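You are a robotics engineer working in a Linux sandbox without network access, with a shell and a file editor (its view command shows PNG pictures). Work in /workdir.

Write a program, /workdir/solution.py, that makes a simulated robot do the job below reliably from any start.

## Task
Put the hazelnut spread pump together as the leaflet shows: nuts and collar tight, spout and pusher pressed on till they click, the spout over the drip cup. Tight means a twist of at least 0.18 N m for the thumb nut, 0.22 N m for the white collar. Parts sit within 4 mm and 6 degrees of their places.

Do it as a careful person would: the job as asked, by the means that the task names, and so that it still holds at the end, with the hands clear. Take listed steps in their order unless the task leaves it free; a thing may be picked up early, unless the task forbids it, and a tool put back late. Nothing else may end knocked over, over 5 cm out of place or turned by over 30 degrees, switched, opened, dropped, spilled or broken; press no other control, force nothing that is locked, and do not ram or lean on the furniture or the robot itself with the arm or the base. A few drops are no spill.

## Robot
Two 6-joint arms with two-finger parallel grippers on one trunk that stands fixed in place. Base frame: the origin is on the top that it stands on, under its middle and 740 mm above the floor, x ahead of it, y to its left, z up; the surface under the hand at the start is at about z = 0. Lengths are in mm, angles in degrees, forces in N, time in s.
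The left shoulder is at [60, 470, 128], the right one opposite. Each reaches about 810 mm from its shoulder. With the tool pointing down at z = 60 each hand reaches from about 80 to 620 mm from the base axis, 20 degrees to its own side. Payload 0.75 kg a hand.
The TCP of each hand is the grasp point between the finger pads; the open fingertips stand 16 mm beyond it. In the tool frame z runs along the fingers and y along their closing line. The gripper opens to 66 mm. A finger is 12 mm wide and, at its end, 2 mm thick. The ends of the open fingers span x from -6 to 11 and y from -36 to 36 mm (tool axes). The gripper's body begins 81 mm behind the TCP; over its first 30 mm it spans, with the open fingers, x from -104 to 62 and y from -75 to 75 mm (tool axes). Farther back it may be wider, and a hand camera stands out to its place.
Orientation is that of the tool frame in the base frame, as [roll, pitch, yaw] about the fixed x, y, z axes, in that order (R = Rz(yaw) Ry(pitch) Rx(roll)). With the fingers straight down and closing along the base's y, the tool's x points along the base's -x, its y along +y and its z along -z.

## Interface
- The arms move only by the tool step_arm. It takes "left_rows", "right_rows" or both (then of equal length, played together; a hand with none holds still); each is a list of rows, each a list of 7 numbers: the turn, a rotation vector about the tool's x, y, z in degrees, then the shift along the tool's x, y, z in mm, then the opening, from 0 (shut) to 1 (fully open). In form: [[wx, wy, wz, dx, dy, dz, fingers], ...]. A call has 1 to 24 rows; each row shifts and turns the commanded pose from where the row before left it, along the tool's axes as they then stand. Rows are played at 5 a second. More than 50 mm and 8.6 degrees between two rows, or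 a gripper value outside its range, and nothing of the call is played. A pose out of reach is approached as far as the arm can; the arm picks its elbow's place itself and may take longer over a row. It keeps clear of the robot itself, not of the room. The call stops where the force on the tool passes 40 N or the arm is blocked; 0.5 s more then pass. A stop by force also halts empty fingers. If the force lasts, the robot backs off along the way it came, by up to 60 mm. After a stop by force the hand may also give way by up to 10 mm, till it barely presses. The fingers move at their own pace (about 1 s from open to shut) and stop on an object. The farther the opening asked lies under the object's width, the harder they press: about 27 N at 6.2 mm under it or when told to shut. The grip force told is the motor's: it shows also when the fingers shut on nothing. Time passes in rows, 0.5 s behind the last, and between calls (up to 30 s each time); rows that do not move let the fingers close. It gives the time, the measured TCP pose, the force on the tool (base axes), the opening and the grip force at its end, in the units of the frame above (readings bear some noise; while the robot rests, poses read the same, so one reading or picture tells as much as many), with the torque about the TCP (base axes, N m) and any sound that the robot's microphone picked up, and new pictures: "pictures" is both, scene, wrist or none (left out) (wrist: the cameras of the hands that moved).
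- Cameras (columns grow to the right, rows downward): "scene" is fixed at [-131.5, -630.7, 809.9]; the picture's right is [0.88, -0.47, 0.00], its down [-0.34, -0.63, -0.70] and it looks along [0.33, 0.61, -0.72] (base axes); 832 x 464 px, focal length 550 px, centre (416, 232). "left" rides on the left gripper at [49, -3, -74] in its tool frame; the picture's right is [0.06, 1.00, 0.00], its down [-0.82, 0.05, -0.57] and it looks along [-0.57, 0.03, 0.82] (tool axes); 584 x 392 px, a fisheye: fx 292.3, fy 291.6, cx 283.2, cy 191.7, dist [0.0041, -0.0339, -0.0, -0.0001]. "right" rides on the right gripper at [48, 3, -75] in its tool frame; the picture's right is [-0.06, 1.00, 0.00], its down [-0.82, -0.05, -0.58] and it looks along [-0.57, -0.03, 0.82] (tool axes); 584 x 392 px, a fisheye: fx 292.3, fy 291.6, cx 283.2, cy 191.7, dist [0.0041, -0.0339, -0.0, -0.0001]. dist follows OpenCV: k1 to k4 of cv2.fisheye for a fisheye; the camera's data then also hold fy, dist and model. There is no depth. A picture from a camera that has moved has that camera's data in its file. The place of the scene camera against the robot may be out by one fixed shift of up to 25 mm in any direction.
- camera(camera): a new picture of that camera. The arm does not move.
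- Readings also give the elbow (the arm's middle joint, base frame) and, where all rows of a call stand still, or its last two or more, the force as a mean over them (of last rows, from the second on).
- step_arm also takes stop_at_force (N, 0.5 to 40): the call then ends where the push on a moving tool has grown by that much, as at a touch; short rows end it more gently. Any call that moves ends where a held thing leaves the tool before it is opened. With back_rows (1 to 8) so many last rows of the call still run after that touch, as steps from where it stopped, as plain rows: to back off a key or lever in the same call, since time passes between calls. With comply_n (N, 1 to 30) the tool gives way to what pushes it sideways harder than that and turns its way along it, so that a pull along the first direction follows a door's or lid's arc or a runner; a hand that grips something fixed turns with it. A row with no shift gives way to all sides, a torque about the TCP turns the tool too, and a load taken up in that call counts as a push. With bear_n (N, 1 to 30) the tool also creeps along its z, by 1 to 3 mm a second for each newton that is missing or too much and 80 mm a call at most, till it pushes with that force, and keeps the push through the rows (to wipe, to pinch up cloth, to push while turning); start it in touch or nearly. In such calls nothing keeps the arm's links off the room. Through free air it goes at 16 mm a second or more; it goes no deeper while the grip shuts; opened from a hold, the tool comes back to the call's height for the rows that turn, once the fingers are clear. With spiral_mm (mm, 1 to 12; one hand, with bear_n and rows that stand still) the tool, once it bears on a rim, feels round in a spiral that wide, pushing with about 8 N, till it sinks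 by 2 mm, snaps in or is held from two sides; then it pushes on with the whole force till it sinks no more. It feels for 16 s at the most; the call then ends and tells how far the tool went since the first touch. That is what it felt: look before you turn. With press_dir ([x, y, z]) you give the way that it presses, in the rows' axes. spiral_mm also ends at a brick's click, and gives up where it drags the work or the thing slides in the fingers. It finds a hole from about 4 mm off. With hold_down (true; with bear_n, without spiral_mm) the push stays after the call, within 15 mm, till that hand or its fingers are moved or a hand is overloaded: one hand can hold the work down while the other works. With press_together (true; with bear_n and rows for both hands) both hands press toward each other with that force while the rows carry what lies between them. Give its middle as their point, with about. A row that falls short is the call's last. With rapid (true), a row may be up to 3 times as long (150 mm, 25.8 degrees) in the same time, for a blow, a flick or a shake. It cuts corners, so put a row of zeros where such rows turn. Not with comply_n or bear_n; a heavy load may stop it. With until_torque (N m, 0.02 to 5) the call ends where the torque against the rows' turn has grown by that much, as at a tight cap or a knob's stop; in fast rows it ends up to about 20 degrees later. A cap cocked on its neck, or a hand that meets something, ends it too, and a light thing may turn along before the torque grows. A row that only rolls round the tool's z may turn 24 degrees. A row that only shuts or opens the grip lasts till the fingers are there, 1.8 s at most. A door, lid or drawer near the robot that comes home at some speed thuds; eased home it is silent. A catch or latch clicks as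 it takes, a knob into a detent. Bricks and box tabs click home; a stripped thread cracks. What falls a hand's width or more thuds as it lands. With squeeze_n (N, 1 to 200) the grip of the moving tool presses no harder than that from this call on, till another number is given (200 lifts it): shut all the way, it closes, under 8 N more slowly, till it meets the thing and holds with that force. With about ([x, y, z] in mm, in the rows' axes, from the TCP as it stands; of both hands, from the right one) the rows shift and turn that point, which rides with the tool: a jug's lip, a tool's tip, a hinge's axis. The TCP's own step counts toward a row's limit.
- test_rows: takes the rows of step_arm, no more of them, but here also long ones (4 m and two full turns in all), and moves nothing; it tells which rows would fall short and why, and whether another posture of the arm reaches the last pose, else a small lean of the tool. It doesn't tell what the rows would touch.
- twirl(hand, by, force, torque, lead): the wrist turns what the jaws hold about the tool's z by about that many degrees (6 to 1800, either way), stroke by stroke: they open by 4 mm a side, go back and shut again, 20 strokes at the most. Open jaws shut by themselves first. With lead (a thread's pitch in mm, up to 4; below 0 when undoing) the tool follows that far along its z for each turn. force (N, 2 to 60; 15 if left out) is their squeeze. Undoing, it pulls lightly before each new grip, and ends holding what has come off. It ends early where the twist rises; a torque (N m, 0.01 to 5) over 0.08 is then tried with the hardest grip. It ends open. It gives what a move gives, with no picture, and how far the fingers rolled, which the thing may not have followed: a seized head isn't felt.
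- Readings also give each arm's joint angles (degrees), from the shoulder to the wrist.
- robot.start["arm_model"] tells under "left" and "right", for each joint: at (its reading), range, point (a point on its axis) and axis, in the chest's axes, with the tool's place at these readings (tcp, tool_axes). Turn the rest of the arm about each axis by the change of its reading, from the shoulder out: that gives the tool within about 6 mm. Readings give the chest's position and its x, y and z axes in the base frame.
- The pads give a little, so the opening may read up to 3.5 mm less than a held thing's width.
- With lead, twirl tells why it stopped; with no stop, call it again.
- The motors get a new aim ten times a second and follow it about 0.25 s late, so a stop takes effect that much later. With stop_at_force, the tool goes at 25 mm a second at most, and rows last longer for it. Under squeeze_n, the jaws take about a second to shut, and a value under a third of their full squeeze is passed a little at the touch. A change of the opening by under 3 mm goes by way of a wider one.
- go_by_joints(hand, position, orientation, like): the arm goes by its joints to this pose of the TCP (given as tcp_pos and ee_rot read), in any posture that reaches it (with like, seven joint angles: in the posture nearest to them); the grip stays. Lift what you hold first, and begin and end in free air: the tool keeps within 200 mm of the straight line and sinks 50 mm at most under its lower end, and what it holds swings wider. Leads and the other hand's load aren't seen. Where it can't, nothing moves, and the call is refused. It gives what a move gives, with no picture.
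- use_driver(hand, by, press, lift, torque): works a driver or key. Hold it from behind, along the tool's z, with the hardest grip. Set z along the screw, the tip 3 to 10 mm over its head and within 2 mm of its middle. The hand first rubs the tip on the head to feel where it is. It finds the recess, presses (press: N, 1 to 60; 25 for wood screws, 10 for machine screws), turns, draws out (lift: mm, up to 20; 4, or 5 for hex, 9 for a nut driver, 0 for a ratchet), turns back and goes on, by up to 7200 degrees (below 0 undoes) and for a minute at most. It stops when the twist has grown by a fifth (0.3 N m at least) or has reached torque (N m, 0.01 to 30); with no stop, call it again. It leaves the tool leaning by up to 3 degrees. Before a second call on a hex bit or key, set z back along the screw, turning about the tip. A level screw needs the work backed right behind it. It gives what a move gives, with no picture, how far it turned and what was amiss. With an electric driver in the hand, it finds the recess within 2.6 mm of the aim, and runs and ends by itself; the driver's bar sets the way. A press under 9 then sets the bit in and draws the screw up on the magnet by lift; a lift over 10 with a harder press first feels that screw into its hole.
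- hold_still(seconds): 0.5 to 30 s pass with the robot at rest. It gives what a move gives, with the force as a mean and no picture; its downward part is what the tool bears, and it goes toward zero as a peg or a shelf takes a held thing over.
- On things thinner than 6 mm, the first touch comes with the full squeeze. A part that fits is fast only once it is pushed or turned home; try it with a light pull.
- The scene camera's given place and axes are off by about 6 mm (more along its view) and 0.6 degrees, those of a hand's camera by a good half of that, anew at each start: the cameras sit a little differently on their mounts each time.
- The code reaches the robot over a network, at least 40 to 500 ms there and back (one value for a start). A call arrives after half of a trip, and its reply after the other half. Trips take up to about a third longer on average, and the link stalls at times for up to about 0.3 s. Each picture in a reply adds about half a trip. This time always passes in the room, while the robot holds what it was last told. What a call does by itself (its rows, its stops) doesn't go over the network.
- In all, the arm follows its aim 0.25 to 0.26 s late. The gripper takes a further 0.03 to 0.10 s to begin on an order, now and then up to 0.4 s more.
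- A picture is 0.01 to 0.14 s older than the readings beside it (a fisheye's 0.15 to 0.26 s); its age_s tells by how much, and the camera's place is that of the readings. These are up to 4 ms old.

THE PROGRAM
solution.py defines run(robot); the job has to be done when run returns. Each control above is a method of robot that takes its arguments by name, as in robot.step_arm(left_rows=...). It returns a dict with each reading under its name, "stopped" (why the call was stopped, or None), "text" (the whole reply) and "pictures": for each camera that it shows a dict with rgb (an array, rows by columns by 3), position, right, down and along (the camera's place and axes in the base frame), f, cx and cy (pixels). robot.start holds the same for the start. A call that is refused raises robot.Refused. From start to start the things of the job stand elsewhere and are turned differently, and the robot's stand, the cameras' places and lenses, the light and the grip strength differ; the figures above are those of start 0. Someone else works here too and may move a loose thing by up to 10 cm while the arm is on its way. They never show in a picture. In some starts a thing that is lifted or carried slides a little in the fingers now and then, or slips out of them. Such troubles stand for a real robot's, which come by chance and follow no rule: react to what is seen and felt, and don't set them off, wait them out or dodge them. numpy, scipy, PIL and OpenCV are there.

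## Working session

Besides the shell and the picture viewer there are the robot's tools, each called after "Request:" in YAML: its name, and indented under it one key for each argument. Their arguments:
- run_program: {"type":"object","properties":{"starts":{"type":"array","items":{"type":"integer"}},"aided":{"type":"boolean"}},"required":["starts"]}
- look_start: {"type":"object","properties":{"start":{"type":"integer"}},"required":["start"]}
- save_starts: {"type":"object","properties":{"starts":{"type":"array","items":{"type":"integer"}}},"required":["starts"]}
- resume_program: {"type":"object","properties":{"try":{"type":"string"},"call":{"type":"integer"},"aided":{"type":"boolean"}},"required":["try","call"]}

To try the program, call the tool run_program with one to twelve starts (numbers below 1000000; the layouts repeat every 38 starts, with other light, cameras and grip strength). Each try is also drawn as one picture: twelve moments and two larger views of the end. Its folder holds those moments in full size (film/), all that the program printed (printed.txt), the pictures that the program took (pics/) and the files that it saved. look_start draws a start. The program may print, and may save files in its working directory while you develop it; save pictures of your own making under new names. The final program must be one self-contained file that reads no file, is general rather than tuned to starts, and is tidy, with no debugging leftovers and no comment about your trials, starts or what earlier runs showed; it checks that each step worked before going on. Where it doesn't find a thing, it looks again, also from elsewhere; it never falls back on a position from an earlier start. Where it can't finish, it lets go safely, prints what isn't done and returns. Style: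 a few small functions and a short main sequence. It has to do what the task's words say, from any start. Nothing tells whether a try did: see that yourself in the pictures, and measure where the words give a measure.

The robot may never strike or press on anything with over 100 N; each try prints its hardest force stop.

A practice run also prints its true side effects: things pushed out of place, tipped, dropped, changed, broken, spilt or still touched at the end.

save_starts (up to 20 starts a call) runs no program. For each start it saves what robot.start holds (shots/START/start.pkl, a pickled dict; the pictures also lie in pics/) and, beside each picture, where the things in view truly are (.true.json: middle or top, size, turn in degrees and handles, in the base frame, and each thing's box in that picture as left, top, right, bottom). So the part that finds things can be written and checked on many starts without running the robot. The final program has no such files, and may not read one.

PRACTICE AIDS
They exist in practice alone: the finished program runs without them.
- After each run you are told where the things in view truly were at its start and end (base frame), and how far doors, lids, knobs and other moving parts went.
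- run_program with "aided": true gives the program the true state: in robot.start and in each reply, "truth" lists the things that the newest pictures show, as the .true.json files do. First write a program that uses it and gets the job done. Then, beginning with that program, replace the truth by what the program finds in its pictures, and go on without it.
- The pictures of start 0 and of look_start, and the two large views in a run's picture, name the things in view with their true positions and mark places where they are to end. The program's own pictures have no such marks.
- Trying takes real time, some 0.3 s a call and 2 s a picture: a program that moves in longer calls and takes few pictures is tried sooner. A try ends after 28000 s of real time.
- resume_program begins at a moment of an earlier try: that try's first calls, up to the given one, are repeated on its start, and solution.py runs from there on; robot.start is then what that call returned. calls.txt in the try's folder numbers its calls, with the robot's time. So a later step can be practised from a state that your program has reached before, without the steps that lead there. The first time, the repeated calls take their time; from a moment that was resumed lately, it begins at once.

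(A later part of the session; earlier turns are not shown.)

```bash
cd /workdir; cat src/a_geometry.py src/b_things.py src/c_camera.py
```

```text
"""Puts the hazelnut spread pump together as its leaflet shows.

The hand cameras survey the table and calibrate the arms. Then each part is
found, gripped, measured in the fingers, brought to its place and checked there.
Lengths are in mm, angles in degrees; a pose is a 4 x 4 matrix.
"""
import collections
import contextlib
import functools
import itertools
import re

import cv2
import numpy as np
from numpy.linalg import inv, norm
from scipy.linalg import block_diag
from scipy.optimize import least_squares
from scipy.spatial.transform import Rotation


class Trouble(Exception):
    """A step did not work out."""


# ---------------------------------------------------------------- poses and arms

SIDES = {"left": 1, "right": -1}
UPPER_ARM, FOREARM, WRIST, CRANK = 305.94, 300.0, 199.7, 11.31
JOINT_RANGE = np.array([(-175, 175), (-104, 70), (2, 178), (-175, 175), (-105, 126), (-175, 175)])


def shift(x=0.0, y=0.0, z=0.0):
    pose = np.tile(np.eye(4), np.broadcast(x, y, z).shape + (1, 1))
    pose[..., 0, 3], pose[..., 1, 3], pose[..., 2, 3] = x, y, z
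    return pose


def turn(axis, angle):
    i, j = {"x": (1, 2), "y": (2, 0), "z": (0, 1)}[axis]
    pose, angle = np.tile(np.eye(4), np.shape(angle) + (1, 1)), np.radians(angle)
    pose[..., i, i] = pose[..., j, j] = np.cos(angle)
    pose[..., j, i], pose[..., i, j] = np.sin(angle), -np.sin(angle)
    return pose


def raised(pose, height):
    return shift(z=height) @ pose


def moved_to(pose, point):
    return shift(*point - pose[:3, 3]) @ pose


def upright(pose):
    """That pose, standing flat on the table."""
    return shift(*pose[:2, 3]) @ turn("z", np.degrees(np.arctan2(pose[1, 0], pose[0, 0])))


def about(pivot, move):
    """A move, given in a pivot's frame, as one in the base frame."""
    return pivot @ move @ inv(pivot)


def as_pose(steps):
    """Rotation vector and shift (six numbers) to a pose."""
    steps = np.array(steps, float)
    pose = shift(*steps[..., 3:].T)
    pose[..., :3, :3] = Rotation.from_rotvec(steps[..., :3], degrees=True).as_matrix()
    return pose


def as_steps(pose):
    return np.concatenate([Rotation.from_matrix(pose[..., :3, :3]).as_rotvec(degrees=True), pose[..., :3, 3]], -1)


def carry(pose, points):
    return np.asarray(points, float) @ np.swapaxes(pose[..., :3, :3], -1, -2) + (
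        pose[:3, 3] if pose.ndim == 2 else pose[..., None, :3, 3])


def unit(vectors):
    return vectors / (norm(vectors, axis=-1, keepdims=True) + 1e-12)


def grid(*axes):
    return [a.ravel() for a in np.meshgrid(*axes, indexing="ij")]


def links(side, joints):
    """Poses of the elbow, the wrist and the tool."""
    q = np.moveaxis(np.asarray(joints, float), -1, 0)
    elbow = shift(60, 470 * side, 128) @ turn("z", -side * q[0]) @ turn("y", q[1]) @ shift(60, 0, 300)
    wrist = elbow @ turn("y", q[2]) @ turn("z", -side * q[3]) @ shift(z=FOREARM) @ turn("y", q[4])
    return elbow, wrist, wrist @ turn("z", -side * q[5]) @ shift(z=WRIST)


def joints_for(side, tool):
    """Joint angles (elbow up) for tool poses, and the wrist's distance from the shoulder."""
    x, y, z = np.moveaxis(tool[..., :3, 3] - WRIST * tool[..., :3, 2] - (60, 470 * side, 128), -1, 0)
    reach = np.sqrt(x * x + y * y + z * z)
    d = np.clip(reach, 20, UPPER_ARM + FOREARM - 0.5)
    heading = np.degrees(np.arctan2(y, x))
    lean = np.degrees(np.arctan2(np.hypot(x, y), z) - np.arccos((UPPER_ARM**2 + d * d - FOREARM**2) / (2 * UPPER_ARM * d)))
    bend = 180 - np.degrees(np.arccos((UPPER_ARM**2 + FOREARM**2 - d * d) / (2 * UPPER_ARM * FOREARM)))
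    rest = turn("y", -lean - bend) @ turn("z", -heading) @ tool
    wrist = np.degrees([-side * np.arctan2(rest[..., 1, 2], rest[..., 0, 2]), np.arccos(np.clip(rest[..., 2, 2], -1, 1)),
                        -side * np.arctan2(rest[..., 2, 1], -rest[..., 2, 0])])
    return np.stack([-side * heading, lean - CRANK, bend + CRANK, *wrist], -1), reach


class Arm:
    """An arm's kinematics, with the errors of its readings as far as they are known."""

    def __init__(self, name, reply):
        self.name, self.side, self.reply = name, SIDES[name], reply
        self.shoulder = np.array([60.0, 470 * self.side, 128])
        self.errors = np.zeros(12)  # six joint offsets, the base's shift, the camera's turn
        picture = reply["pictures"][name]
        camera = shift(*picture["position"])
        camera[:3, :3] = Rotation.from_matrix(np.array([picture[k] for k in ("right", "down", "along")]).T).as_matrix()
        self.sighted = inv(self.reading()) @ camera

    def reading(self):
        pose = shift(*self.reply[self.name + "_tcp_pos"])
        pose[:3, :3] = Rotation.from_euler("xyz", self.reply[self.name + "_ee_rot"], degrees=True).as_matrix()
        return pose

    def joints(self):
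        return joints_for(self.side, self.reading())[0]

    def gap(self):
        return self.reply[self.name + "_finger_gap"]

    def tool(self, joints=None):
        joints = self.joints() if joints is None else joints
        return shift(*self.errors[6:9]) @ links(self.side, joints + self.errors[:6])[2]

    def solve(self, tool):
        joints, reach = joints_for(self.side, shift(*-self.errors[6:9]) @ tool)
        return joints - self.errors[:6], reach

    def mount(self):
        return shift(z=8) @ as_pose([*self.errors[9:], 0, 0, -8]) @ self.sighted
# ---------------------------------------------------------------- things

def stretch(start, end, count):
    """Points along a line, each with the step that it stands for."""
    step = (np.array(end, float) - start) / count
    return np.hstack([start + np.outer(np.arange(count) + 0.5, step), np.tile(step, (count, 1))])


def rim(size, height):
    """Points and steps around a circle (size is its radius) or a rectangle (its half widths)."""
    if np.isscalar(size):
        count = int(24 + size)
        angle = np.arange(count) * 2 * np.pi / count
        x, y, step = size * np.cos(angle), size * np.sin(angle), 2 * np.pi / count
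        return np.c_[x, y, 0 * x + height, -y * step, x * step, 0 * x]
    corners = np.array([(1, 1, 1), (-1, 1, 1), (-1, -1, 1), (1, -1, 1)]) * (*size, height)
    return np.vstack([stretch(corners[i - 1], corners[i], int(8 + size[1 - i % 2] / 4)) for i in range(4)])


class Solid:
    """A cylinder, a box or (without height) a ball, along the z of its place. Without a colour it shows no edges."""

    def __init__(self, colour, size, low, high, bore=0, place=np.eye(4)):
        self.colour, self.size, self.low, self.high, self.bore, self.place = colour, size, low, high, bore, place
        self.round, self.ball = np.isscalar(size), low == high
        self.rims = [rim(size, low), rim(size, high)] + ([rim(bore, high)] if bore else [])

    def edges(self, eye):
        """Points and steps along the edges and, as seen from the eye, the outline."""
        if self.ball:
            to_eye = eye - (0, 0, self.low)
            share = min(self.size**2 / (to_eye @ to_eye), 0.9)
            facing = turn("z", np.degrees(np.arctan2(eye[1], eye[0]))) @ turn("y", np.degrees(np.arccos(unit(to_eye)[2])))
            outline = rim(self.size * np.sqrt(1 - share), share * norm(to_eye))
            return np.hstack([carry(shift(z=self.low) @ facing, outline[:, :3]), outline[:, 3:] @ facing[:3, :3].T])
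        if self.round:
            angles = np.arctan2(eye[1], eye[0]) + np.arccos(min(1, self.size / (np.hypot(*eye[:2]) + 1e-9))) * np.array([1, -1])
            feet = self.size * np.c_[np.cos(angles), np.sin(angles)]
        else:
            feet = np.array([(1, 1), (-1, 1), (-1, -1), (1, -1)]) * self.size
        count = int(4 + (self.high - self.low) / 5)
        return np.vstack(self.rims + [stretch((*foot, self.low), (*foot, self.high), count) for foot in feet])

    def hides(self, eye, points):
        """Which points it hides from the eye."""
        way = points - eye + 1e-9

        def between(axis, low, high):
            a, b = (low - eye[axis]) / way[:, axis], (high - eye[axis]) / way[:, axis]
            return np.minimum(a, b), np.maximum(a, b)

        def within(size, margin):
            if np.isscalar(size):
                a, b = (way[:, :2] ** 2).sum(1), way[:, :2] @ eye[:2]
                root = np.sqrt(np.maximum(b * b - a * (eye[:2] @ eye[:2] - (size + margin) ** 2), 0))
                return (-b - root) / a, (-b + root) / a
            (a, b), (c, d) = (between(i, -size[i] - margin, size[i] + margin) for i in (0, 1))
            return np.maximum(a, c), np.minimum(b, d)

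        core = 0.65 * self.size if self.ball else -0.1
        (a, b), (c, d) = within(core if self.ball else self.size, -0.1), between(2, self.low - core, self.high + core)
        enters, leaves = np.maximum(np.maximum(a, c), 0), np.minimum(np.minimum(b, d), 1 - 0.3 / norm(way, axis=1))
        a, b = within(self.bore, 0.1) if self.bore else (1, 0)
        return (leaves > enters + 1e-6) & ~((a <= enters) & (b >= leaves))

    def distance(self, points):
        """How far points lie outside of it (negative inside), its bore counting as filled."""
        x, y, z = np.moveaxis(points, -1, 0)
        if self.ball:
            return np.sqrt(x * x + y * y + (z - self.low) ** 2) - self.size
        outside = [np.hypot(x, y) - self.size] if self.round else [abs(x) - self.size[0], abs(y) - self.size[1]]
        outside.append(np.maximum(self.low - z, z - self.high))
        return np.sqrt(sum(np.maximum(o, 0) ** 2 for o in outside)) + np.minimum(np.max(outside, 0), 0)


STUDS = [shift(x=72), shift(x=-72)]
SHAPES = {
    "housing": [Solid("light", (88, 66), 0, 82.5, 50.5), Solid("light", (42, 38), 0, 9, (36.5, 29), shift(y=-102)),
                Solid("light", (60, 0.1), 37, 73, 0, shift(y=-66)), Solid(None, 51, 0, 13)]
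    + [Solid("light", *size, 0, stud) for stud in STUDS for size in ((8, 82.5, 105), (2.8, 105, 127))],
    "drip cup": [Solid("dark", (34, 26.2), 0, 17.8)],
    "liner": [Solid("yellow", 48.75, 0, 93, 46.9)],
    "cover": [Solid("dark", (88, 52), 0, 5.8), Solid("dark", 20.6, 11.3, 23, 16.8), Solid(None, 19.5, 5.8, 11.3, 16.8)]
    + [Solid("dark", 3.65, 5.6, 5.81, 0, stud) for stud in STUDS],
    "thumb nut": [Solid("yellow", 13.6, 5.3, 16, 3.2), Solid("yellow", 10.4, 0, 5.3)],
    "barrel": [Solid("light", 16, 2, 108), Solid("light", 20.7, 108, 122, 13.8), Solid(None, 14, 0, 2)],
    "ball": [Solid("light", 7.8, 8, 8)],
    "spring": [Solid("light", 11.8, 3, 69.7, 10.2), Solid(None, 11.8, 0, 3, 10.2)],
    "piston": [Solid("blue", 12.3, 0, 17.1), Solid("light", 5.9, 17.1, 91.5)],
    "collar": [Solid("light", 27.1, 0, 28, 6.45)],
    "portion ring": [Solid("red", 11.9, 0, 15.9, 6.35)],
    "spout": [Solid("light", 13.4, 0, 25.4), Solid("light", 5, 25.4, 37), Solid(None, 4.8, 0, 20, 0, shift(y=-102)),
              Solid("light", 4.85, 13.4, 102, 0, shift(z=18.2) @ turn("x", 90.4))],
    "pusher": [Solid("brown", 20, 7.2, 17.2), Solid("brown", 10, 0, 7.2)],
    "block": [Solid("light", (120, 30), 0, 28)]
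    + [Solid("dark", size, 27.8, 28.01, 0, shift(x)) for x, size in ((-90, 17), (-25, 13), (35, 13))],
    "leaflet": [Solid("light", (210, 1.5), 0, 305, 0, shift(y=-95) @ turn("x", -30)), Solid("light", (210, 96), 0, 3.5)],
    "stand": [Solid("dark", 52, 0, 110), Solid("dark", 32, 0, 520, 0, shift(z=107) @ turn("y", -18.5))]
    + [Solid("dark", 105, 0, 220, 0, shift(60, y)) for y in (470, -470)],
}


class Thing:
    """Something that stands on the table, sits on another thing or is held in a hand."""

    def __init__(self, name, pose=None):
        self.name, self.solids, self.base, self.place, self.seat = name, SHAPES[name], None, pose, None
        self.coloured = [s for s in self.solids if s.colour]
        self.hull = np.vstack([carry(s.place, s.edges(np.array([1e4, 0, 0]))[:, :3]) for s in self.solids])
        self.middle = (self.hull.min(0) + self.hull.max(0)) / 2
        self.radius = norm(self.hull - self.middle, axis=1).max()
        self.missed_at, self.gripped_as = [], []
        self.round = all(s.round and np.allclose(s.place, np.eye(4)) for s in self.solids)

    @property
    def pose(self):
        return self.place if self.base is None else self.base.pose @ self.place

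    def put(self, pose, base=None):
        self.base, self.place = base, pose if base is None else inv(base.pose) @ pose

    def centre(self):
        return carry(self.pose, self.middle)

    def resting(self, tilt):
        """Its pose when it rests on the table at that tilt, its middle over the origin."""
        pose = turn("x", tilt) @ shift(*-self.middle)
        return shift(z=-carry(pose, self.hull)[:, 2].min()) @ pose

    def lay_down(self):
        pose = upright(self.pose) if self.pose[2, 2] > 0.9 else self.pose
        self.put(raised(pose, -carry(pose, self.hull)[:, 2].min()))

    def rides_on(self, other):
        return self is other or self.base is other

    def edges(self, eye):
        found = []
        for solid in self.coloured:
            pose = self.pose @ solid.place
            edges = solid.edges(carry(inv(pose), eye))
            found.append(np.hstack([carry(pose, edges[:, :3]), edges[:, 3:] @ pose[:3, :3].T]))
        return np.vstack(found)

    def hides(self, eye, points):
        to_centre, hidden = self.centre() - eye, np.zeros(len(points), bool)
        near = norm(np.cross(unit(points - eye), to_centre), axis=1) < self.radius
        for solid in self.solids if near.any() else ():
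            back = inv(self.pose @ solid.place)
            hidden[near] |= solid.hides(carry(back, eye), carry(back, points[near]))
        return hidden

    def distance(self, points):
        return np.min([s.distance(carry(inv(self.pose @ s.place), points)) for s in self.solids], 0)
# ---------------------------------------------------------------- pictures

FINGER_OUTLINE = np.array([(-28, 7, -56), (-2.4, -0.1, 15.7), (7.5, -0.1, 15.7), (7.5, 1.3, 15.7),
                           (19.5, 22, -38), (25.5, 25, -44), (25.5, 120, -44)])
FINGER_EDGES = np.array([[(7.5, -0.1, 15.7), (-2.4, -0.1, 15.7)], [(-2.4, -0.1, 15.7), (-17.6, 4.15, -26.7)],
                         [(7.5, 1.28, 15.7), (12.9, 13.6, -11.7)]])


COLOURS = {"table": [(0, 0, 0), (0.02, 0, 0.04), (-0.01, 0, -0.04)], "light": [(0.12, -0.1, 0.03), (0.1, -0.08, -0.005)],
           "dark": [(0.12, -0.08, -0.06), (0.06, -0.02, -0.12)], "yellow": [(0.22, -0.45, -0.02), (0.45, -1.1, 0)],
           "red": [(0.55, -0.08, -0.03), (1, -0.15, -0.06)], "brown": [(0.4, -0.28, -0.04)], "blue": [(-0.2, 0.35, -0.04)]}


def lookup(image, pixels):
    flat = pixels.reshape(-1, 2).astype(np.float32)
    padded = np.resize(flat, (len(flat) // 1000 + 1, 1000, 2))
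    values = cv2.remap(image, padded, None, cv2.INTER_LINEAR)
    return values.reshape(-1, *image.shape[2:])[:len(flat)].reshape(pixels.shape[:-1] + image.shape[2:])


FINE, COARSE = 0.6, 1.5


def slopes(rgb, blur):
    lab = cv2.GaussianBlur(cv2.cvtColor(rgb.astype(np.float32) / 255, cv2.COLOR_RGB2Lab), (0, 0), blur)
    dx, dy = (cv2.Sobel(lab, cv2.CV_32F, i, 1 - i) / 8 for i in (1, 0))
    return np.dstack([(dx * dx).sum(2), (dy * dy).sum(2), 2 * (dx * dy).sum(2)])


def contrast(slope, pixels, normals):
    """How much more the colour changes across an edge than along it."""
    xx, yy, xy = np.moveaxis(lookup(slope, pixels), -1, 0)
    nx, ny = normals[..., 0], normals[..., 1]
    across = np.maximum(xx * nx * nx + yy * ny * ny + xy * nx * ny, 0)
    return np.maximum(np.sqrt(across) - np.sqrt(np.maximum(xx + yy - across, 0)), 0)


def nearest_edges(slope, pixels, normals, spread):
    """The way from each pixel to the likeliest edge along its normal, and that edge's weight."""
    way = np.arange(-3 * spread, 3 * spread + 0.01, 0.5 if spread > 1 else 0.25)
    sharp = contrast(slope, pixels[:, None] + way[:, None] * normals[:, None], normals[:, None])
    merit = sharp / (sharp + 6) * np.exp(-(way / spread) ** 2 / 4)
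    merit[:, 1:-1] *= (sharp[:, 1:-1] >= sharp[:, :-2]) & (sharp[:, 1:-1] >= sharp[:, 2:])
    merit[:, [0, -1]] = 0
    best = merit.argmax(1)
    near = sharp**4 * (abs(way - way[best, None]) < 1.3) + 1e-12
    peak = sharp[np.arange(len(best)), best] * (best > 0)
    return (near * way).sum(1) / near.sum(1), (peak / (peak + 2)) ** 2


class Shot:
    """A hand camera's picture with the arm's state when it was taken."""

    def __init__(self, arm, picture):
        self.arm, self.joints, self.gap, self.rgb = arm, arm.joints(), arm.gap(), picture["rgb"]
        self.focal, self.centre = np.array([picture["f"], picture["fy"]]), np.array([picture["cx"], picture["cy"]])
        self.lens = [*picture["dist"][::-1], 1]
        self.error = np.eye(4)
        self.mask_fingers()

    @functools.lru_cache(16)
    def slopes(self, blur):
        return slopes(self.rgb, blur)

    def camera(self):
        return self.error @ self.arm.tool(self.joints) @ self.arm.mount()

    def pixels(self, points):
        """Where points, given in the camera's frame, show."""
        off = np.hypot(points[..., 0], points[..., 1]) + 1e-9
        angle = np.minimum(np.arctan2(off, points[..., 2]), 1.5)
        return points[..., :2] * (angle * np.polyval(self.lens, angle**2) / off)[..., None] * self.focal + self.centre

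    def rays(self, pixels):
        flat = (pixels - self.centre) / self.focal
        angle = seen = norm(flat, axis=-1, keepdims=True)
        for _ in range(6):
            angle = seen / np.polyval(self.lens, angle**2)
        return np.concatenate([unit(flat) * np.sin(angle), np.cos(angle)], -1)

    def edge_pixels(self, points, tangents):
        """Pixels of edge points, the edges' normals there and the length that each point stands for."""
        pixels = self.pixels(points)
        along = (self.pixels(points + 0.01 * tangents) - pixels) * 100
        return pixels, unit(along)[..., ::-1] * (-1, 1), norm(along, axis=-1)

    def outline(self, things, scene):
        """The points of these things' edges that show: owners, points (camera's frame), pixels, normals, weights."""
        camera = self.camera()
        edges = [thing.edges(camera[:3, 3]) for thing in things]
        owners, edges = np.repeat(np.arange(len(things)), [len(e) for e in edges]), np.vstack(edges)
        points = carry(inv(camera), edges[:, :3])
        pixels, normals, lengths = self.edge_pixels(points, edges[:, 3:] @ camera[:3, :3])
        shows = (lookup(self.clear, pixels) > 0) & (points[:, 2] > 20)
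        for thing in scene:
            shows[shows] = ~thing.hides(camera[:3, 3], edges[shows, :3])
        return owners[shows], points[shows], pixels[shows], normals[shows], np.minimum(lengths[shows] / 3, 2)

    def tints(self):
        """Red and blue against green, and the brightness, as logarithms."""
        red, green, blue = np.log(cv2.GaussianBlur(self.rgb, (0, 0), 0.7) + np.float32(4)).transpose(2, 0, 1)
        return np.dstack([red - green, blue - green, 0.08 * green])

    def colours(self):
        """For each pixel, which of the COLOURS it has, counting from 1; 0 where the fingers hide it."""
        usual = np.float32([t for tints in COLOURS.values() for t in tints])
        numbers = np.repeat(np.arange(len(COLOURS)) + 1, [len(tints) for tints in COLOURS.values()])
        likeness = (self.tints() - self.arm.table_tint) @ usual.T - (usual**2).sum(1) / 2
        return (numbers[likeness.argmax(2)] * self.clear).astype(np.uint8)

    def mask_fingers(self):
        rows, columns = np.indices(self.rgb.shape[:2])
        hidden = (np.hypot(columns - self.centre[0], rows - self.centre[1]) > 1.04 * self.focal[0]).astype(np.uint8)
        for side in (1, -1):
            corners = (FINGER_OUTLINE + (0, self.gap / 2, 0)) * (1, side, 1)
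            outline = self.pixels(carry(inv(self.arm.mount()), np.vstack(np.linspace(corners[:-1], corners[1:], 12, axis=1))))
            cv2.fillPoly(hidden, [np.vstack([outline, (outline[-1, 0], 900), (outline[0, 0], 900)]).round().astype(np.int32)], 1)
        hidden[[0, -1]] = hidden[:, [0, -1]] = 1
        self.clear = 1 - cv2.dilate(hidden, np.ones((5, 5)))


def sight_camera(arm, shots):
    """Finds the camera's place on the gripper from the edges of the fingers."""
    shot, ends = shots[0], FINGER_EDGES + (0, np.median([s.gap for s in shots]) / 2, 0)
    ends = np.vstack([ends, ends * (1, -1, 1)])
    counts = (8, 30, 30) * 2
    points = np.vstack([a + np.outer(np.linspace(0.1, 0.9, n), b - a) for (a, b), n in zip(ends, counts)])
    tangents = np.repeat(ends[:, 1] - ends[:, 0], counts, 0)
    usual = np.median([s.rgb for s in shots], 0)
    fine, coarse = slopes(usual, FINE), slopes(usual, 2)
    view = inv(arm.sighted)
    normals = shot.edge_pixels(carry(view, points), tangents @ view[:3, :3].T)[1]
    tries = np.array(grid([0], [0], [0], *[np.arange(-15, 15.1, 1.25)] * 3)).T
    merit = contrast(coarse, shot.pixels(carry(view @ as_pose(tries), points)), normals)
    steps = tries[np.sqrt(merit).sum(1).argmax()]
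    for spread in (3, 2, 1, 1):
        def place(x):
            return shot.pixels(carry(view @ as_pose(x), points))
        way, weight = nearest_edges(fine, place(steps), normals, spread)
        edges = place(steps) + way[:, None] * normals
        steps = least_squares(lambda x: np.r_[((place(x) - edges) * normals).sum(1) * weight, 2 * x[:3]],
                              steps, loss="cauchy", f_scale=0.4 * spread).x
    arm.sighted = inv(as_pose(steps)) @ arm.sighted
    for shot in shots:
        shot.mask_fingers()


def table_tint(shots):
    """The commonest tint of what lies between the arms."""
    tints = []
    for shot in shots:
        pixels = shot.pixels(carry(inv(shot.camera()), np.c_[(*grid(range(50, 500, 15), range(-450, 451, 15), [0]),)]))
        tints.append(lookup(shot.tints(), pixels)[lookup(shot.clear, pixels) > 0])
    return np.median(np.vstack(tints), 0)


ERROR_SPREAD = np.tile([1, 0.5, 0.5, 2.5, 2.5, 2.5, 5, 5, 1, 0.3, 0.3, 0.3], len(SIDES))


def shared_features(shots):
    """Pairs of pictures and the rays, in their cameras' frames, to spots that both show."""
    sift, found, pairs = cv2.SIFT_create(contrastThreshold=0.02), [], []
    for shot in shots:
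        mask = cv2.erode(shot.clear, np.ones((11, 11)))
        spots, looks = sift.detectAndCompute(cv2.cvtColor(shot.rgb, cv2.COLOR_RGB2GRAY), mask)
        found.append((shot.rays(np.array([s.pt for s in spots]).reshape(-1, 2) - 0.25), looks))
    for (i, (rays_i, looks_i)), (j, (rays_j, looks_j)) in itertools.combinations(enumerate(found), 2):
        if min(len(rays_i), len(rays_j)) > 1:
            pairs += [(i, j, rays_i[a.queryIdx], rays_j[a.trainIdx])
                      for a, b in cv2.BFMatcher().knnMatch(looks_i, looks_j, 2) if a.distance < 0.7 * b.distance]
    return [np.array(column) for column in zip(*pairs)]


def cameras_with(errors, arms, shots):
    for arm, own in zip(arms, errors.reshape(2, -1)):
        arm.errors = own
    return np.array([shot.camera() for shot in shots])


def calibrate(arms, shots):
    """Finds the errors of the arms' readings: with them, the rays to each shared spot meet."""
    first, second, rays_a, rays_b = shared_features(shots)

    def misses(errors):
        cameras = cameras_with(errors, arms, shots)
        a, b = (np.einsum("nij,nj->ni", cameras[k, :3, :3], rays) for k, rays in ((first, rays_a), (second, rays_b)))
        base = cameras[second, :3, 3] - cameras[first, :3, 3]
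        a_side, b_side = np.cross(a, base), np.cross(b, base)
        return 290 * (a_side * b).sum(1) / np.sqrt((a_side**2 + b_side**2).sum(1) + 1)

    errors, prior = np.zeros(24), np.diag(ERROR_SPREAD ** -2.0) * 10
    for spread in np.repeat([16, 8, 4, 2, 1.2], 3):
        miss = misses(errors)
        slope = np.array([misses(errors + e) - miss for e in np.eye(24) * 0.01]) * 100
        weighted = slope / (1 + (miss / spread) ** 2) ** 2 / spread**2
        errors = errors - np.linalg.solve(weighted @ slope.T + prior, weighted @ miss + prior @ errors)
    cameras_with(errors, arms, shots)
```

```bash
cd /workdir; cat src/d_finding.py src/e_hand.py
```

```text
# ---------------------------------------------------------------- measuring and finding

ON_TABLE, UNDER_HAND = (0.01, 0.01, 30, 30, 30, 0.01), (0.01, 0.01, 30, 30, 30, 0.6)
CAMERA_SLACK = (0.04, 0.04, 0.04, 0.2, 0.2, 0.2)
RIGID = (0.001,) * 6
CELL, LEVELS = 4, (4, 12, 22, 45, 75, 105, 180)
TILTS = {"barrel": (0, 87.4), "spring": (0, 90), "piston": (0, 94.8), "thumb nut": (0, 90), "portion ring": (0, 90)}


def edge_terms(shot, things, scene, pivots, moved, spread):
    """How far the edges in a shot lie from those of the things, and how that changes with steps about the pivots."""
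    owners, points, pixels, normals, weights = shot.outline(things, scene)
    way, sharp = nearest_edges(shot.slopes(FINE), pixels, normals, spread)
    slope = ((shot.pixels(points + 0.01 * np.eye(3)[:, None]) - pixels) * normals).sum(2).T * 100
    columns = []
    for back, signs in zip([*inv(pivots) @ shot.camera(), np.eye(4)], moved + [[-1] * len(things)]):
        along = slope @ back[:3, :3].T * np.array(signs)[owners, None]
        columns += [np.radians(np.cross(carry(back, points), along)), along]
    return np.hstack(columns), way, weights * sharp


def fit(shots, scene, loose, slack=RIGID, passes=(4, 2.5, 1.5, 1, 1)):
    """Moves the loose things (thing, pivot, spread of its six steps) till their edges lie on those in the shots.
    The cameras move too, within their slack (six spreads, or the covariance of all their steps)."""
    movers, pivots, spreads = map(list, zip(*loose))
    things = [t for t in scene if any(t.rides_on(m) for m in movers)]
    moved = [[t.rides_on(m) for t in things] for m in movers]
    starts, errors = [(m.place, m.place @ inv(m.pose)) for m in movers], [s.error for s in shots]
    frames = np.array(pivots + [s.camera() for s in shots])
    slack = slack if np.ndim(slack) == 2 else np.diag(np.tile(slack, len(shots)) ** 2)
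    prior = block_diag(np.diag(np.concatenate(spreads) ** -2.0), inv(slack))
    steps, shared = np.zeros(len(prior)), 6 * len(movers)
    for spread in passes:
        terms, change = [edge_terms(shot, things, scene, pivots, moved, spread) for shot in shots], np.zeros(len(prior))
        for _ in range(3):
            firmness, pull = prior.copy(), -prior @ steps
            for k, (slope, way, weights) in enumerate(terms):
                own = np.r_[:shared, shared + 6 * k + np.arange(6)]
                weighted = slope.T * weights / (1 + ((way - slope @ change[own]) / (0.5 * spread + 0.1)) ** 2) ** 2
                firmness[np.ix_(own, own)] += weighted @ slope
                pull[own] += weighted @ way
            change = np.linalg.solve(firmness, pull)
        steps += change
        moves = about(frames, as_pose(steps.reshape(-1, 6)))
        for mover, (place, to_base), move in zip(movers, starts, moves):
            mover.place = about(to_base, move) @ place
        for shot, error, move in zip(shots, errors, moves[len(movers):]):
            shot.error = move @ error


def recalibrate(arms, shots, scene, things):
    """Corrects the arms' errors so that these things, of known size, stand on the table in all shots."""
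    errors = np.concatenate([arm.errors for arm in arms])
    changed = [cameras_with(errors + e, arms, shots) for e in np.eye(24) * 0.01]
    back = inv(cameras_with(errors, arms, shots))
    effects = np.array([as_steps(back @ cameras).ravel() for cameras in changed]) * 100
    slack = effects.T * ERROR_SPREAD**2 @ effects + np.diag(np.tile(CAMERA_SLACK, len(shots)) ** 2)
    fit(shots, scene, [(thing, shift(*thing.centre()), ON_TABLE) for thing in things], slack, (3, 2, 1.5, 1))
    steps = as_steps(back @ cameras_with(errors, arms, shots)).ravel()
    for shot in shots:
        shot.error = np.eye(4)
    cameras_with(errors + ERROR_SPREAD**2 * (effects @ np.linalg.solve(slack, steps)), arms, shots)


def slide(thing, shots, scene, moves):
    """Moves the thing by that one of the moves which puts its edges on the most contrast."""
    merit = np.zeros(len(moves))
    for shot in shots:
        _, points, _, normals, weights = shot.outline([t for t in scene if t.rides_on(thing)], scene)
        few = slice(None, None, 1 + len(points) // 150)
        pixels = shot.pixels(carry(about(inv(shot.camera()), moves), points[few]))
        sharp = contrast(shot.slopes(COARSE), pixels, normals[few])
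        merit += (sharp / (sharp + 2) * lookup(shot.clear, pixels)) @ weights[few] * few.step
    thing.put(moves[merit.argmax()] @ thing.pose, thing.base)


def match(thing, shots, scene, trust=0):
    """The share of the thing's edges that the shots show where they should be; with trust, few edges tell little."""
    found, total = trust / 2, trust + 5
    for shot in shots:
        _, _, pixels, normals, weights = shot.outline([t for t in scene if t.rides_on(thing)], scene)
        way, sharp = nearest_edges(shot.slopes(FINE), pixels, normals, 1)
        found, total = found + (weights * np.sqrt(sharp) * np.exp(-way**2 / 2)).sum(), total + weights.sum()
    return found / total


def best_views(shots, point, count):
    """The shots that show a point from nearest."""
    def distance(shot):
        local = carry(inv(shot.camera()), point)
        return norm(local) + 500 * (lookup(shot.clear, shot.pixels(local[None]))[0] == 0)
    return sorted(shots, key=distance)[:count]


class Plan:
    """How many of the shots show each colour at the spots of level planes over the table."""

    def __init__(self, shots, low=(-200, -720), high=(860, 720)):
        self.shots, self.shares = shots, {}
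        self.spots = x, y = np.mgrid[low[0]:high[0]:CELL, low[1]:high[1]:CELL]
        for level in LEVELS:
            spots, counts = np.float32(np.dstack([x, y, 0 * x + level, 0 * x + 1])), np.zeros((len(COLOURS) + 1, x.size))
            for shot in shots:
                points = cv2.transform(spots, inv(shot.camera())[:3])
                colours = cv2.remap(shot.colours, np.float32(shot.pixels(points)), None, cv2.INTER_NEAREST)
                counts[colours.ravel(), np.arange(x.size)] += (np.einsum("ijk,ijk->ij", points, points).ravel() / 300**2) ** -1.5
            self.shares[level] = dict(zip(COLOURS, np.float32(counts[1:] / (counts[1:].sum(0) + 0.02)).reshape(-1, *x.shape)))

    def table(self):
        """The table top, as a flat box."""
        bare = cv2.morphologyEx(np.uint8(self.shares[LEVELS[0]]["table"] > 0.6), cv2.MORPH_OPEN, np.ones((7, 7)))
        _, patches, sizes, _ = cv2.connectedComponentsWithStats(bare)
        middle, size, angle = cv2.minAreaRect(np.float32(self.spots[:, patches == 1 + sizes[1:, -1].argmax()].T))
        return Solid("table", (size[0] / 2, size[1] / 2), -5000, 5000, 0, shift(*middle) @ turn("z", angle))

    def likeness(self, thing, stride):
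        """For each shift of the thing from the origin: how far it has its colours there, and table around it."""
        reach = int(thing.radius / CELL / stride) + 4
        x, y = CELL * stride * np.mgrid[-reach:reach + 1, -reach:reach + 1]
        top, footprint, inside, around, areas = carry(thing.pose, thing.hull)[:, 2].max(), np.inf, [], [], []

        def mean(share, mask):
            return cv2.filter2D(share[::stride, ::stride], -1, np.float32(mask / mask.sum()), borderType=cv2.BORDER_CONSTANT)

        for level in [level for level in LEVELS if level < top + 1]:
            points, shares = np.dstack([x, y, 0 * x + level]), self.shares[level]
            distances = np.array([s.distance(carry(inv(thing.pose @ s.place), points)) for s in thing.coloured])
            footprint = np.minimum(footprint, distances.min(0))
            for colour in {s.colour for s, d in zip(thing.coloured, distances) if d.min() < stride}:
                cut = distances[[s.colour == colour for s in thing.coloured]].min(0) < stride
                plain = colour in ("light", "dark")
                share = (0.5 * shares[colour] + 0.5 * (shares["light"] + shares["dark"])) if plain else shares[colour]
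                inside.append(np.log(mean(share, cut) + 0.01))
                around.append(mean(shares["table"], abs(footprint - 9) < 5))
                areas.append(cut.sum() * (1 if plain else 4))
        return np.exp(2 * np.average(inside, 0, areas)) * (np.average(around, 0, areas) + 0.05)

    def guesses(self, thing, tilt):
        """Poses of the thing at that tilt with their likeness, the likeliest first."""
        found, rest, stride = [], thing.resting(tilt), 1 + int(thing.radius / 90)
        for yaw in [0] if thing.round and not tilt else np.arange(0, 360, 7.5 if thing.radius > 50 else 15):
            thing.put(turn("z", yaw) @ rest)
            likeness = self.likeness(thing, stride)
            peaks = np.argwhere((likeness == cv2.dilate(likeness, np.ones((7, 7)))) & (likeness > 0.03))
            found += [(likeness[i, j], shift(*self.spots[:, i * stride, j * stride]) @ thing.pose) for i, j in peaks]
        return sorted(found, key=lambda guess: -guess[0])


def sideways(reach):
    return shift(*grid(*[np.linspace(-reach, reach, 15)] * 2))


def refit(thing, shots, scene, reach, spread=ON_TABLE):
    """Fits a thing on the table to the shots, within some reach of where it is; gives how well it matches."""
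    thing.lay_down()
    slide(thing, shots, scene, sideways(reach))
    fit(shots, scene, [(thing, shift(*thing.centre()), spread)], passes=(4, 2.5, 1.5, 1))
    return match(thing, shots, scene)


def find(thing, plan, scene, table):
    """Puts the thing where colours and edges speak most for it; gives how well they do."""
    others, best = [t for t in scene if not t.rides_on(thing)], (0, thing.pose)
    for tilt in TILTS.get(thing.name, [0]):
        tried, first = [], 0
        for likeness, pose in plan.guesses(thing, tilt):
            hull = carry(pose, thing.hull[::7])
            core = hull.mean(0) + (hull - hull.mean(0)) * np.resize([1, 0.1, 0.4, 0.7], len(hull))[:, None]
            if len(tried) > 5 or likeness < 0.45 * first:
                break
            if (any(norm(hull - h, axis=1).mean() < 0.3 * thing.radius + 8 for h in tried)
                    or np.mean(table.distance(carry(inv(table.place), hull)) > -12) > 0.35
                    or any(np.mean(t.distance(core) < 1) > 0.12 for t in others)):
                continue
            tried, first = tried + [hull], first or likeness
            thing.put(pose)
            merit = refit(thing, best_views(plan.shots, thing.centre(), 7), scene, 8 + thing.radius / 6)
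            merit *= 0.65 ** sum(norm(thing.centre() - spot) < 15 for spot in thing.missed_at)
            LOG.append((thing.name, tilt, likeness, merit, thing.pose))  # dev
            best = max(best, (merit * likeness**0.5, thing.pose), key=lambda b: b[0])
        if best[0] > 0.33:
            break
    thing.put(best[1])
    return best[0]
# ---------------------------------------------------------------- moving a hand

WIDEST, FARTHEST, OVER_ALL = 66, 595, 170
SLACK = 3.2  # how far the shoulder may hang behind its aim at most
STIFFNESS = np.array([4, 4, 4, 1.5, 1.5, 1.5])  # N m a degree
REST = np.array([15.0, -25, 95, 5, 120, -45])
GRIP_POINT, WRIST_POINT = shift(1, 0, 8), (0, 0, -WRIST)
BODY_BALLS = np.array([(0, y, -98, 26) for y in (-60, -30, 0, 30, 60)] + [(x, 0, -106, 28) for x in (-40, -62, -84)]
                      + [(48, 0, -86, 24), (0, 0, -135, 48), (0, 0, -185, 48)])


def swung(pose, pivot, point, way):
    """A pose turned about a pivot so that a point (both in its own frame) goes a short way."""
    pivot, point = carry(pose, [pivot, point])
    arm = point - pivot
    return shift(*pivot) @ as_pose([*np.degrees(np.cross(arm, way) / (arm @ arm)), 0, 0, 0]) @ shift(*-pivot) @ pose


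def blend(start, end, shares):
    """Poses on the straight way from one pose to another."""
    poses = start @ as_pose(np.outer(shares, as_steps(inv(start) @ end) * (1, 1, 1, 0, 0, 0)))
    poses[:, :3, 3] += np.outer(shares, end[:3, 3] - start[:3, 3])
    return poses


def rows_needed(start, end, pace):
    steps = as_steps(inv(start) @ end)
    return max(norm(steps[:3]) / 8, norm(steps[3:]) / pace)


def finger_balls(gap):
    """Balls (x, y, z and radius in the tool's frame) along the outer edges of the fingers."""
    back, across, side = grid([0, 9, 20, 33, 47, 60, 73], [0, 0.5, 1], [1, -1])
    x = (1 - across) * (-2.4 - 0.36 * back) + across * (7.5 + 0.28 * back)
    return np.c_[x, side * (gap / 2 + 1.3 + 0.43 * back), 15.7 - back, back / 9]


class Hand(Arm):
    """An arm that moves. It is sent to a goal (joint angles) plus a bias that makes up for the joints' give."""

    def __init__(self, robot, name):
        super().__init__(name, robot.start)
        self.robot, self.other, self.load, self.opening, self.clicks = robot, self, None, WIDEST, 0
        self.aim = self.reading()
        self.start_anew()

    @property
    def pose(self):
        return self.tool()

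    def meant(self):
        return self.tool(self.goal)

    def push(self):
        """How hard the hand bears down, beyond the joints' friction."""
        return self.reply.get(self.name + "_mean force", self.reply[self.name + "_ft_force"])[2] - 3.5

    def twist(self):
        """The torque against a right-hand turn about the tool's z, beyond the joint's friction."""
        return -np.dot(self.reply[self.name + "_ft_torque"], self.reading()[:3, 2]) - 0.05

    def spans(self, part):
        width = GRIPS[part.name].width
        return max(width - 4, 0.9) < self.gap() < width + 5

    def holds(self):
        return self.load is not None and self.spans(self.load)

    def call(self, control, **arguments):
        self.reply = self.other.reply = getattr(self.robot, control)(**arguments)
        self.clicks += bool(re.search("heard.*(click|snap)", self.reply["text"]))

    def start_anew(self):
        """Goes on from where the hand is, with a bias that keeps it from hanging below its goal."""
        self.goal, self.bias, self.slack = self.joints(), np.array([0, -SLACK, 0, 0, 0, 0]), SLACK

    def fix_aim(self):
        """Gives the arm its commanded pose outright, as rows only change it. To be done in free air."""
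        aim = links(self.side, self.goal + self.bias)[2]
        angles = Rotation.from_matrix(aim[:3, :3]).as_euler("xyz", degrees=True)
        with contextlib.suppress(self.robot.Refused):
            self.call("go_by_joints", hand=self.name, position=aim[:3, 3].tolist(), orientation=angles.tolist(),
                      like=self.reply[self.name + "_joint angles"])
            self.aim = aim

    def send(self, steps, still, **options):
        """Plays steps; tells whether they got to the end or were stopped by the torque asked for."""
        rows = [[*map(float, step), self.opening / WIDEST] for step in steps + [np.zeros(6)] * still]
        for first in range(0, len(rows), 24):
            self.call("step_arm", **{self.name + "_rows": rows[first:first + 24]}, **options)
            if why := self.reply["stopped"]:
                self.aim, self.other.aim, self.goal = self.reading(), self.other.reading(), self.joints()
                if "torque" not in why:
                    raise Trouble(why)
                self.play([self.goal], still=0)
                return False
        return True

    def play(self, path, still=2):
        """Takes the joints along a path."""
        steps = []
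        for self.goal in path:
            aim = links(self.side, self.goal + self.bias)[2]
            for pose in blend(self.aim, aim, np.linspace(0, 1, int(rows_needed(self.aim, aim, 48) / 1.03) + 2)[1:]):
                steps.append(as_steps(inv(self.aim) @ pose))
                self.aim = pose
        self.send(steps, still)

    def roll(self, by, pace=24, still=1, **options):
        """Turns the last joint alone."""
        count = int(abs(by) / pace) + 1
        self.goal, self.aim = self.goal - (0, 0, 0, 0, 0, self.side * by), self.aim @ turn("z", by)
        return self.send([(0, 0, by / count, 0, 0, 0)] * count, still, **options)

    def grip(self, opening, squeeze=200):
        self.opening = min(opening, WIDEST)
        self.send([], 1, squeeze_n=squeeze)

    def arc(self, start, end):
        """A path on which all joints turn evenly."""
        rough = self.tool(np.linspace(start, end, 9))
        count = max(sum(rows_needed(a, b, 40) for a, b in zip(rough, rough[1:])), abs(end - start).max() / 7)
        return np.linspace(start, end, int(count * 1.1) + 2)[1:]

    def rise(self, pose, height, pace=30):
        """A path straight up from a pose, as far as that is within reach and the elbow does not swing far back."""
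        poses = raised(pose, np.linspace(0, height, int(height / pace) + 2))
        wrist = poses[:, :3, 3] - WRIST * poses[:, :3, 2] - self.shoulder
        nearest, farthest = np.sqrt(np.maximum([FOREARM**2 - (wrist[:, 2] - 290) ** 2, (FARTHEST + 4) ** 2 - wrist[:, 2] ** 2], 0))
        out = norm(wrist[:, :2], axis=1)
        poses[:, :2, 3] += unit(wrist[:, :2]) * (np.clip(out, nearest - 100, farthest) - out)[:, None]
        return np.clip(self.solve(poses)[0], *(JOINT_RANGE + (2, -2)).T)

    def ease(self):
        """Stops bearing on anything, and stays where it is."""
        self.bias = np.array([0, -1.2, -0.3, 0, 0, 0])
        self.play([self.joints()], still=1)

    def lift(self, height):
        self.start_anew()
        self.play(self.rise(self.pose, height, 14)[1:], still=3)

    def nudge(self, pose, tip, drop, gain, force=0):
        """Goes so far down, or bears down so much harder. With a gain, it also makes up for the error of the tip (a point
        in the tool's frame) sideways from a pose; as the large joints stick, the wrist alone does that for the last mm."""
        now, here = self.joints(), self.pose
        level = raised(pose, (carry(here, tip) - carry(pose, tip))[2])
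        off = (carry(here, WRIST_POINT) - carry(level, WRIST_POINT)) * (1, 1, 0)
        level = swung(level, tip, WRIST_POINT, unit(off) * min(norm(off), 2.5))
        end = self.solve(raised(blend(here, level, [gain])[0], -drop))[0]
        levers = (carry(here, tip) - carry(self.tool(now + np.eye(6)), [tip])[:, 0])[:, 2] / np.radians(1000)
        self.bias = np.clip(self.bias + self.goal - now + force * levers / STIFFNESS, -5, 5)
        if abs(end[1] - now[1]) > 0.1 and self.push() < 3:
            self.bias[1] = min(self.bias[1], -self.slack) if end[1] < now[1] else max(self.bias[1], -0.8)
        self.play(np.linspace(now, end, int(rows_needed(here, self.tool(end), 7)) + 2)[1:])
        if self.joints()[1] < now[1] - 0.1:
            self.slack = (self.joints() - self.goal - self.bias)[1]

    def settle(self, pose, tips=GRIP_POINT[None, :3, 3], near=0.5):
        """Comes down to a pose in steps, till the tips (points in the tool's frame) are there."""
        lowest, highest = -2 - near, 2.5 * near
        for count in range(24):
            miss = carry(self.pose, tips) - carry(pose, tips)
            aside, above = norm(miss[:, :2], axis=1).max(), miss[:, 2].mean()
            note("      settle", count, miss.mean(0), as_steps(inv(pose) @ self.pose)[:3], self.joints() - self.goal - self.bias, self.push(), quiet=True)  # dev
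            if self.push() > 12:
                raise Trouble("the hand meets something")
            if aside < near * (1 + count / 8) and lowest < above < highest:
                return note("settled", count, aside, above, as_steps(inv(pose) @ self.pose)[:3])  # dev
                return
            drop = max(0.7 * above, above - 8, 2) if above > highest else min(above, -4) if above < lowest else 0
            self.nudge(pose, tips.mean(0), drop, 1 if drop > 6 else 0.7)
        if aside > 4 * near or abs(above) > 4:
            raise Trouble("the hand does not come to rest at its place")

    def look(self):
        return Shot(self, self.robot.camera(camera=self.name)["pictures"][self.name])
```

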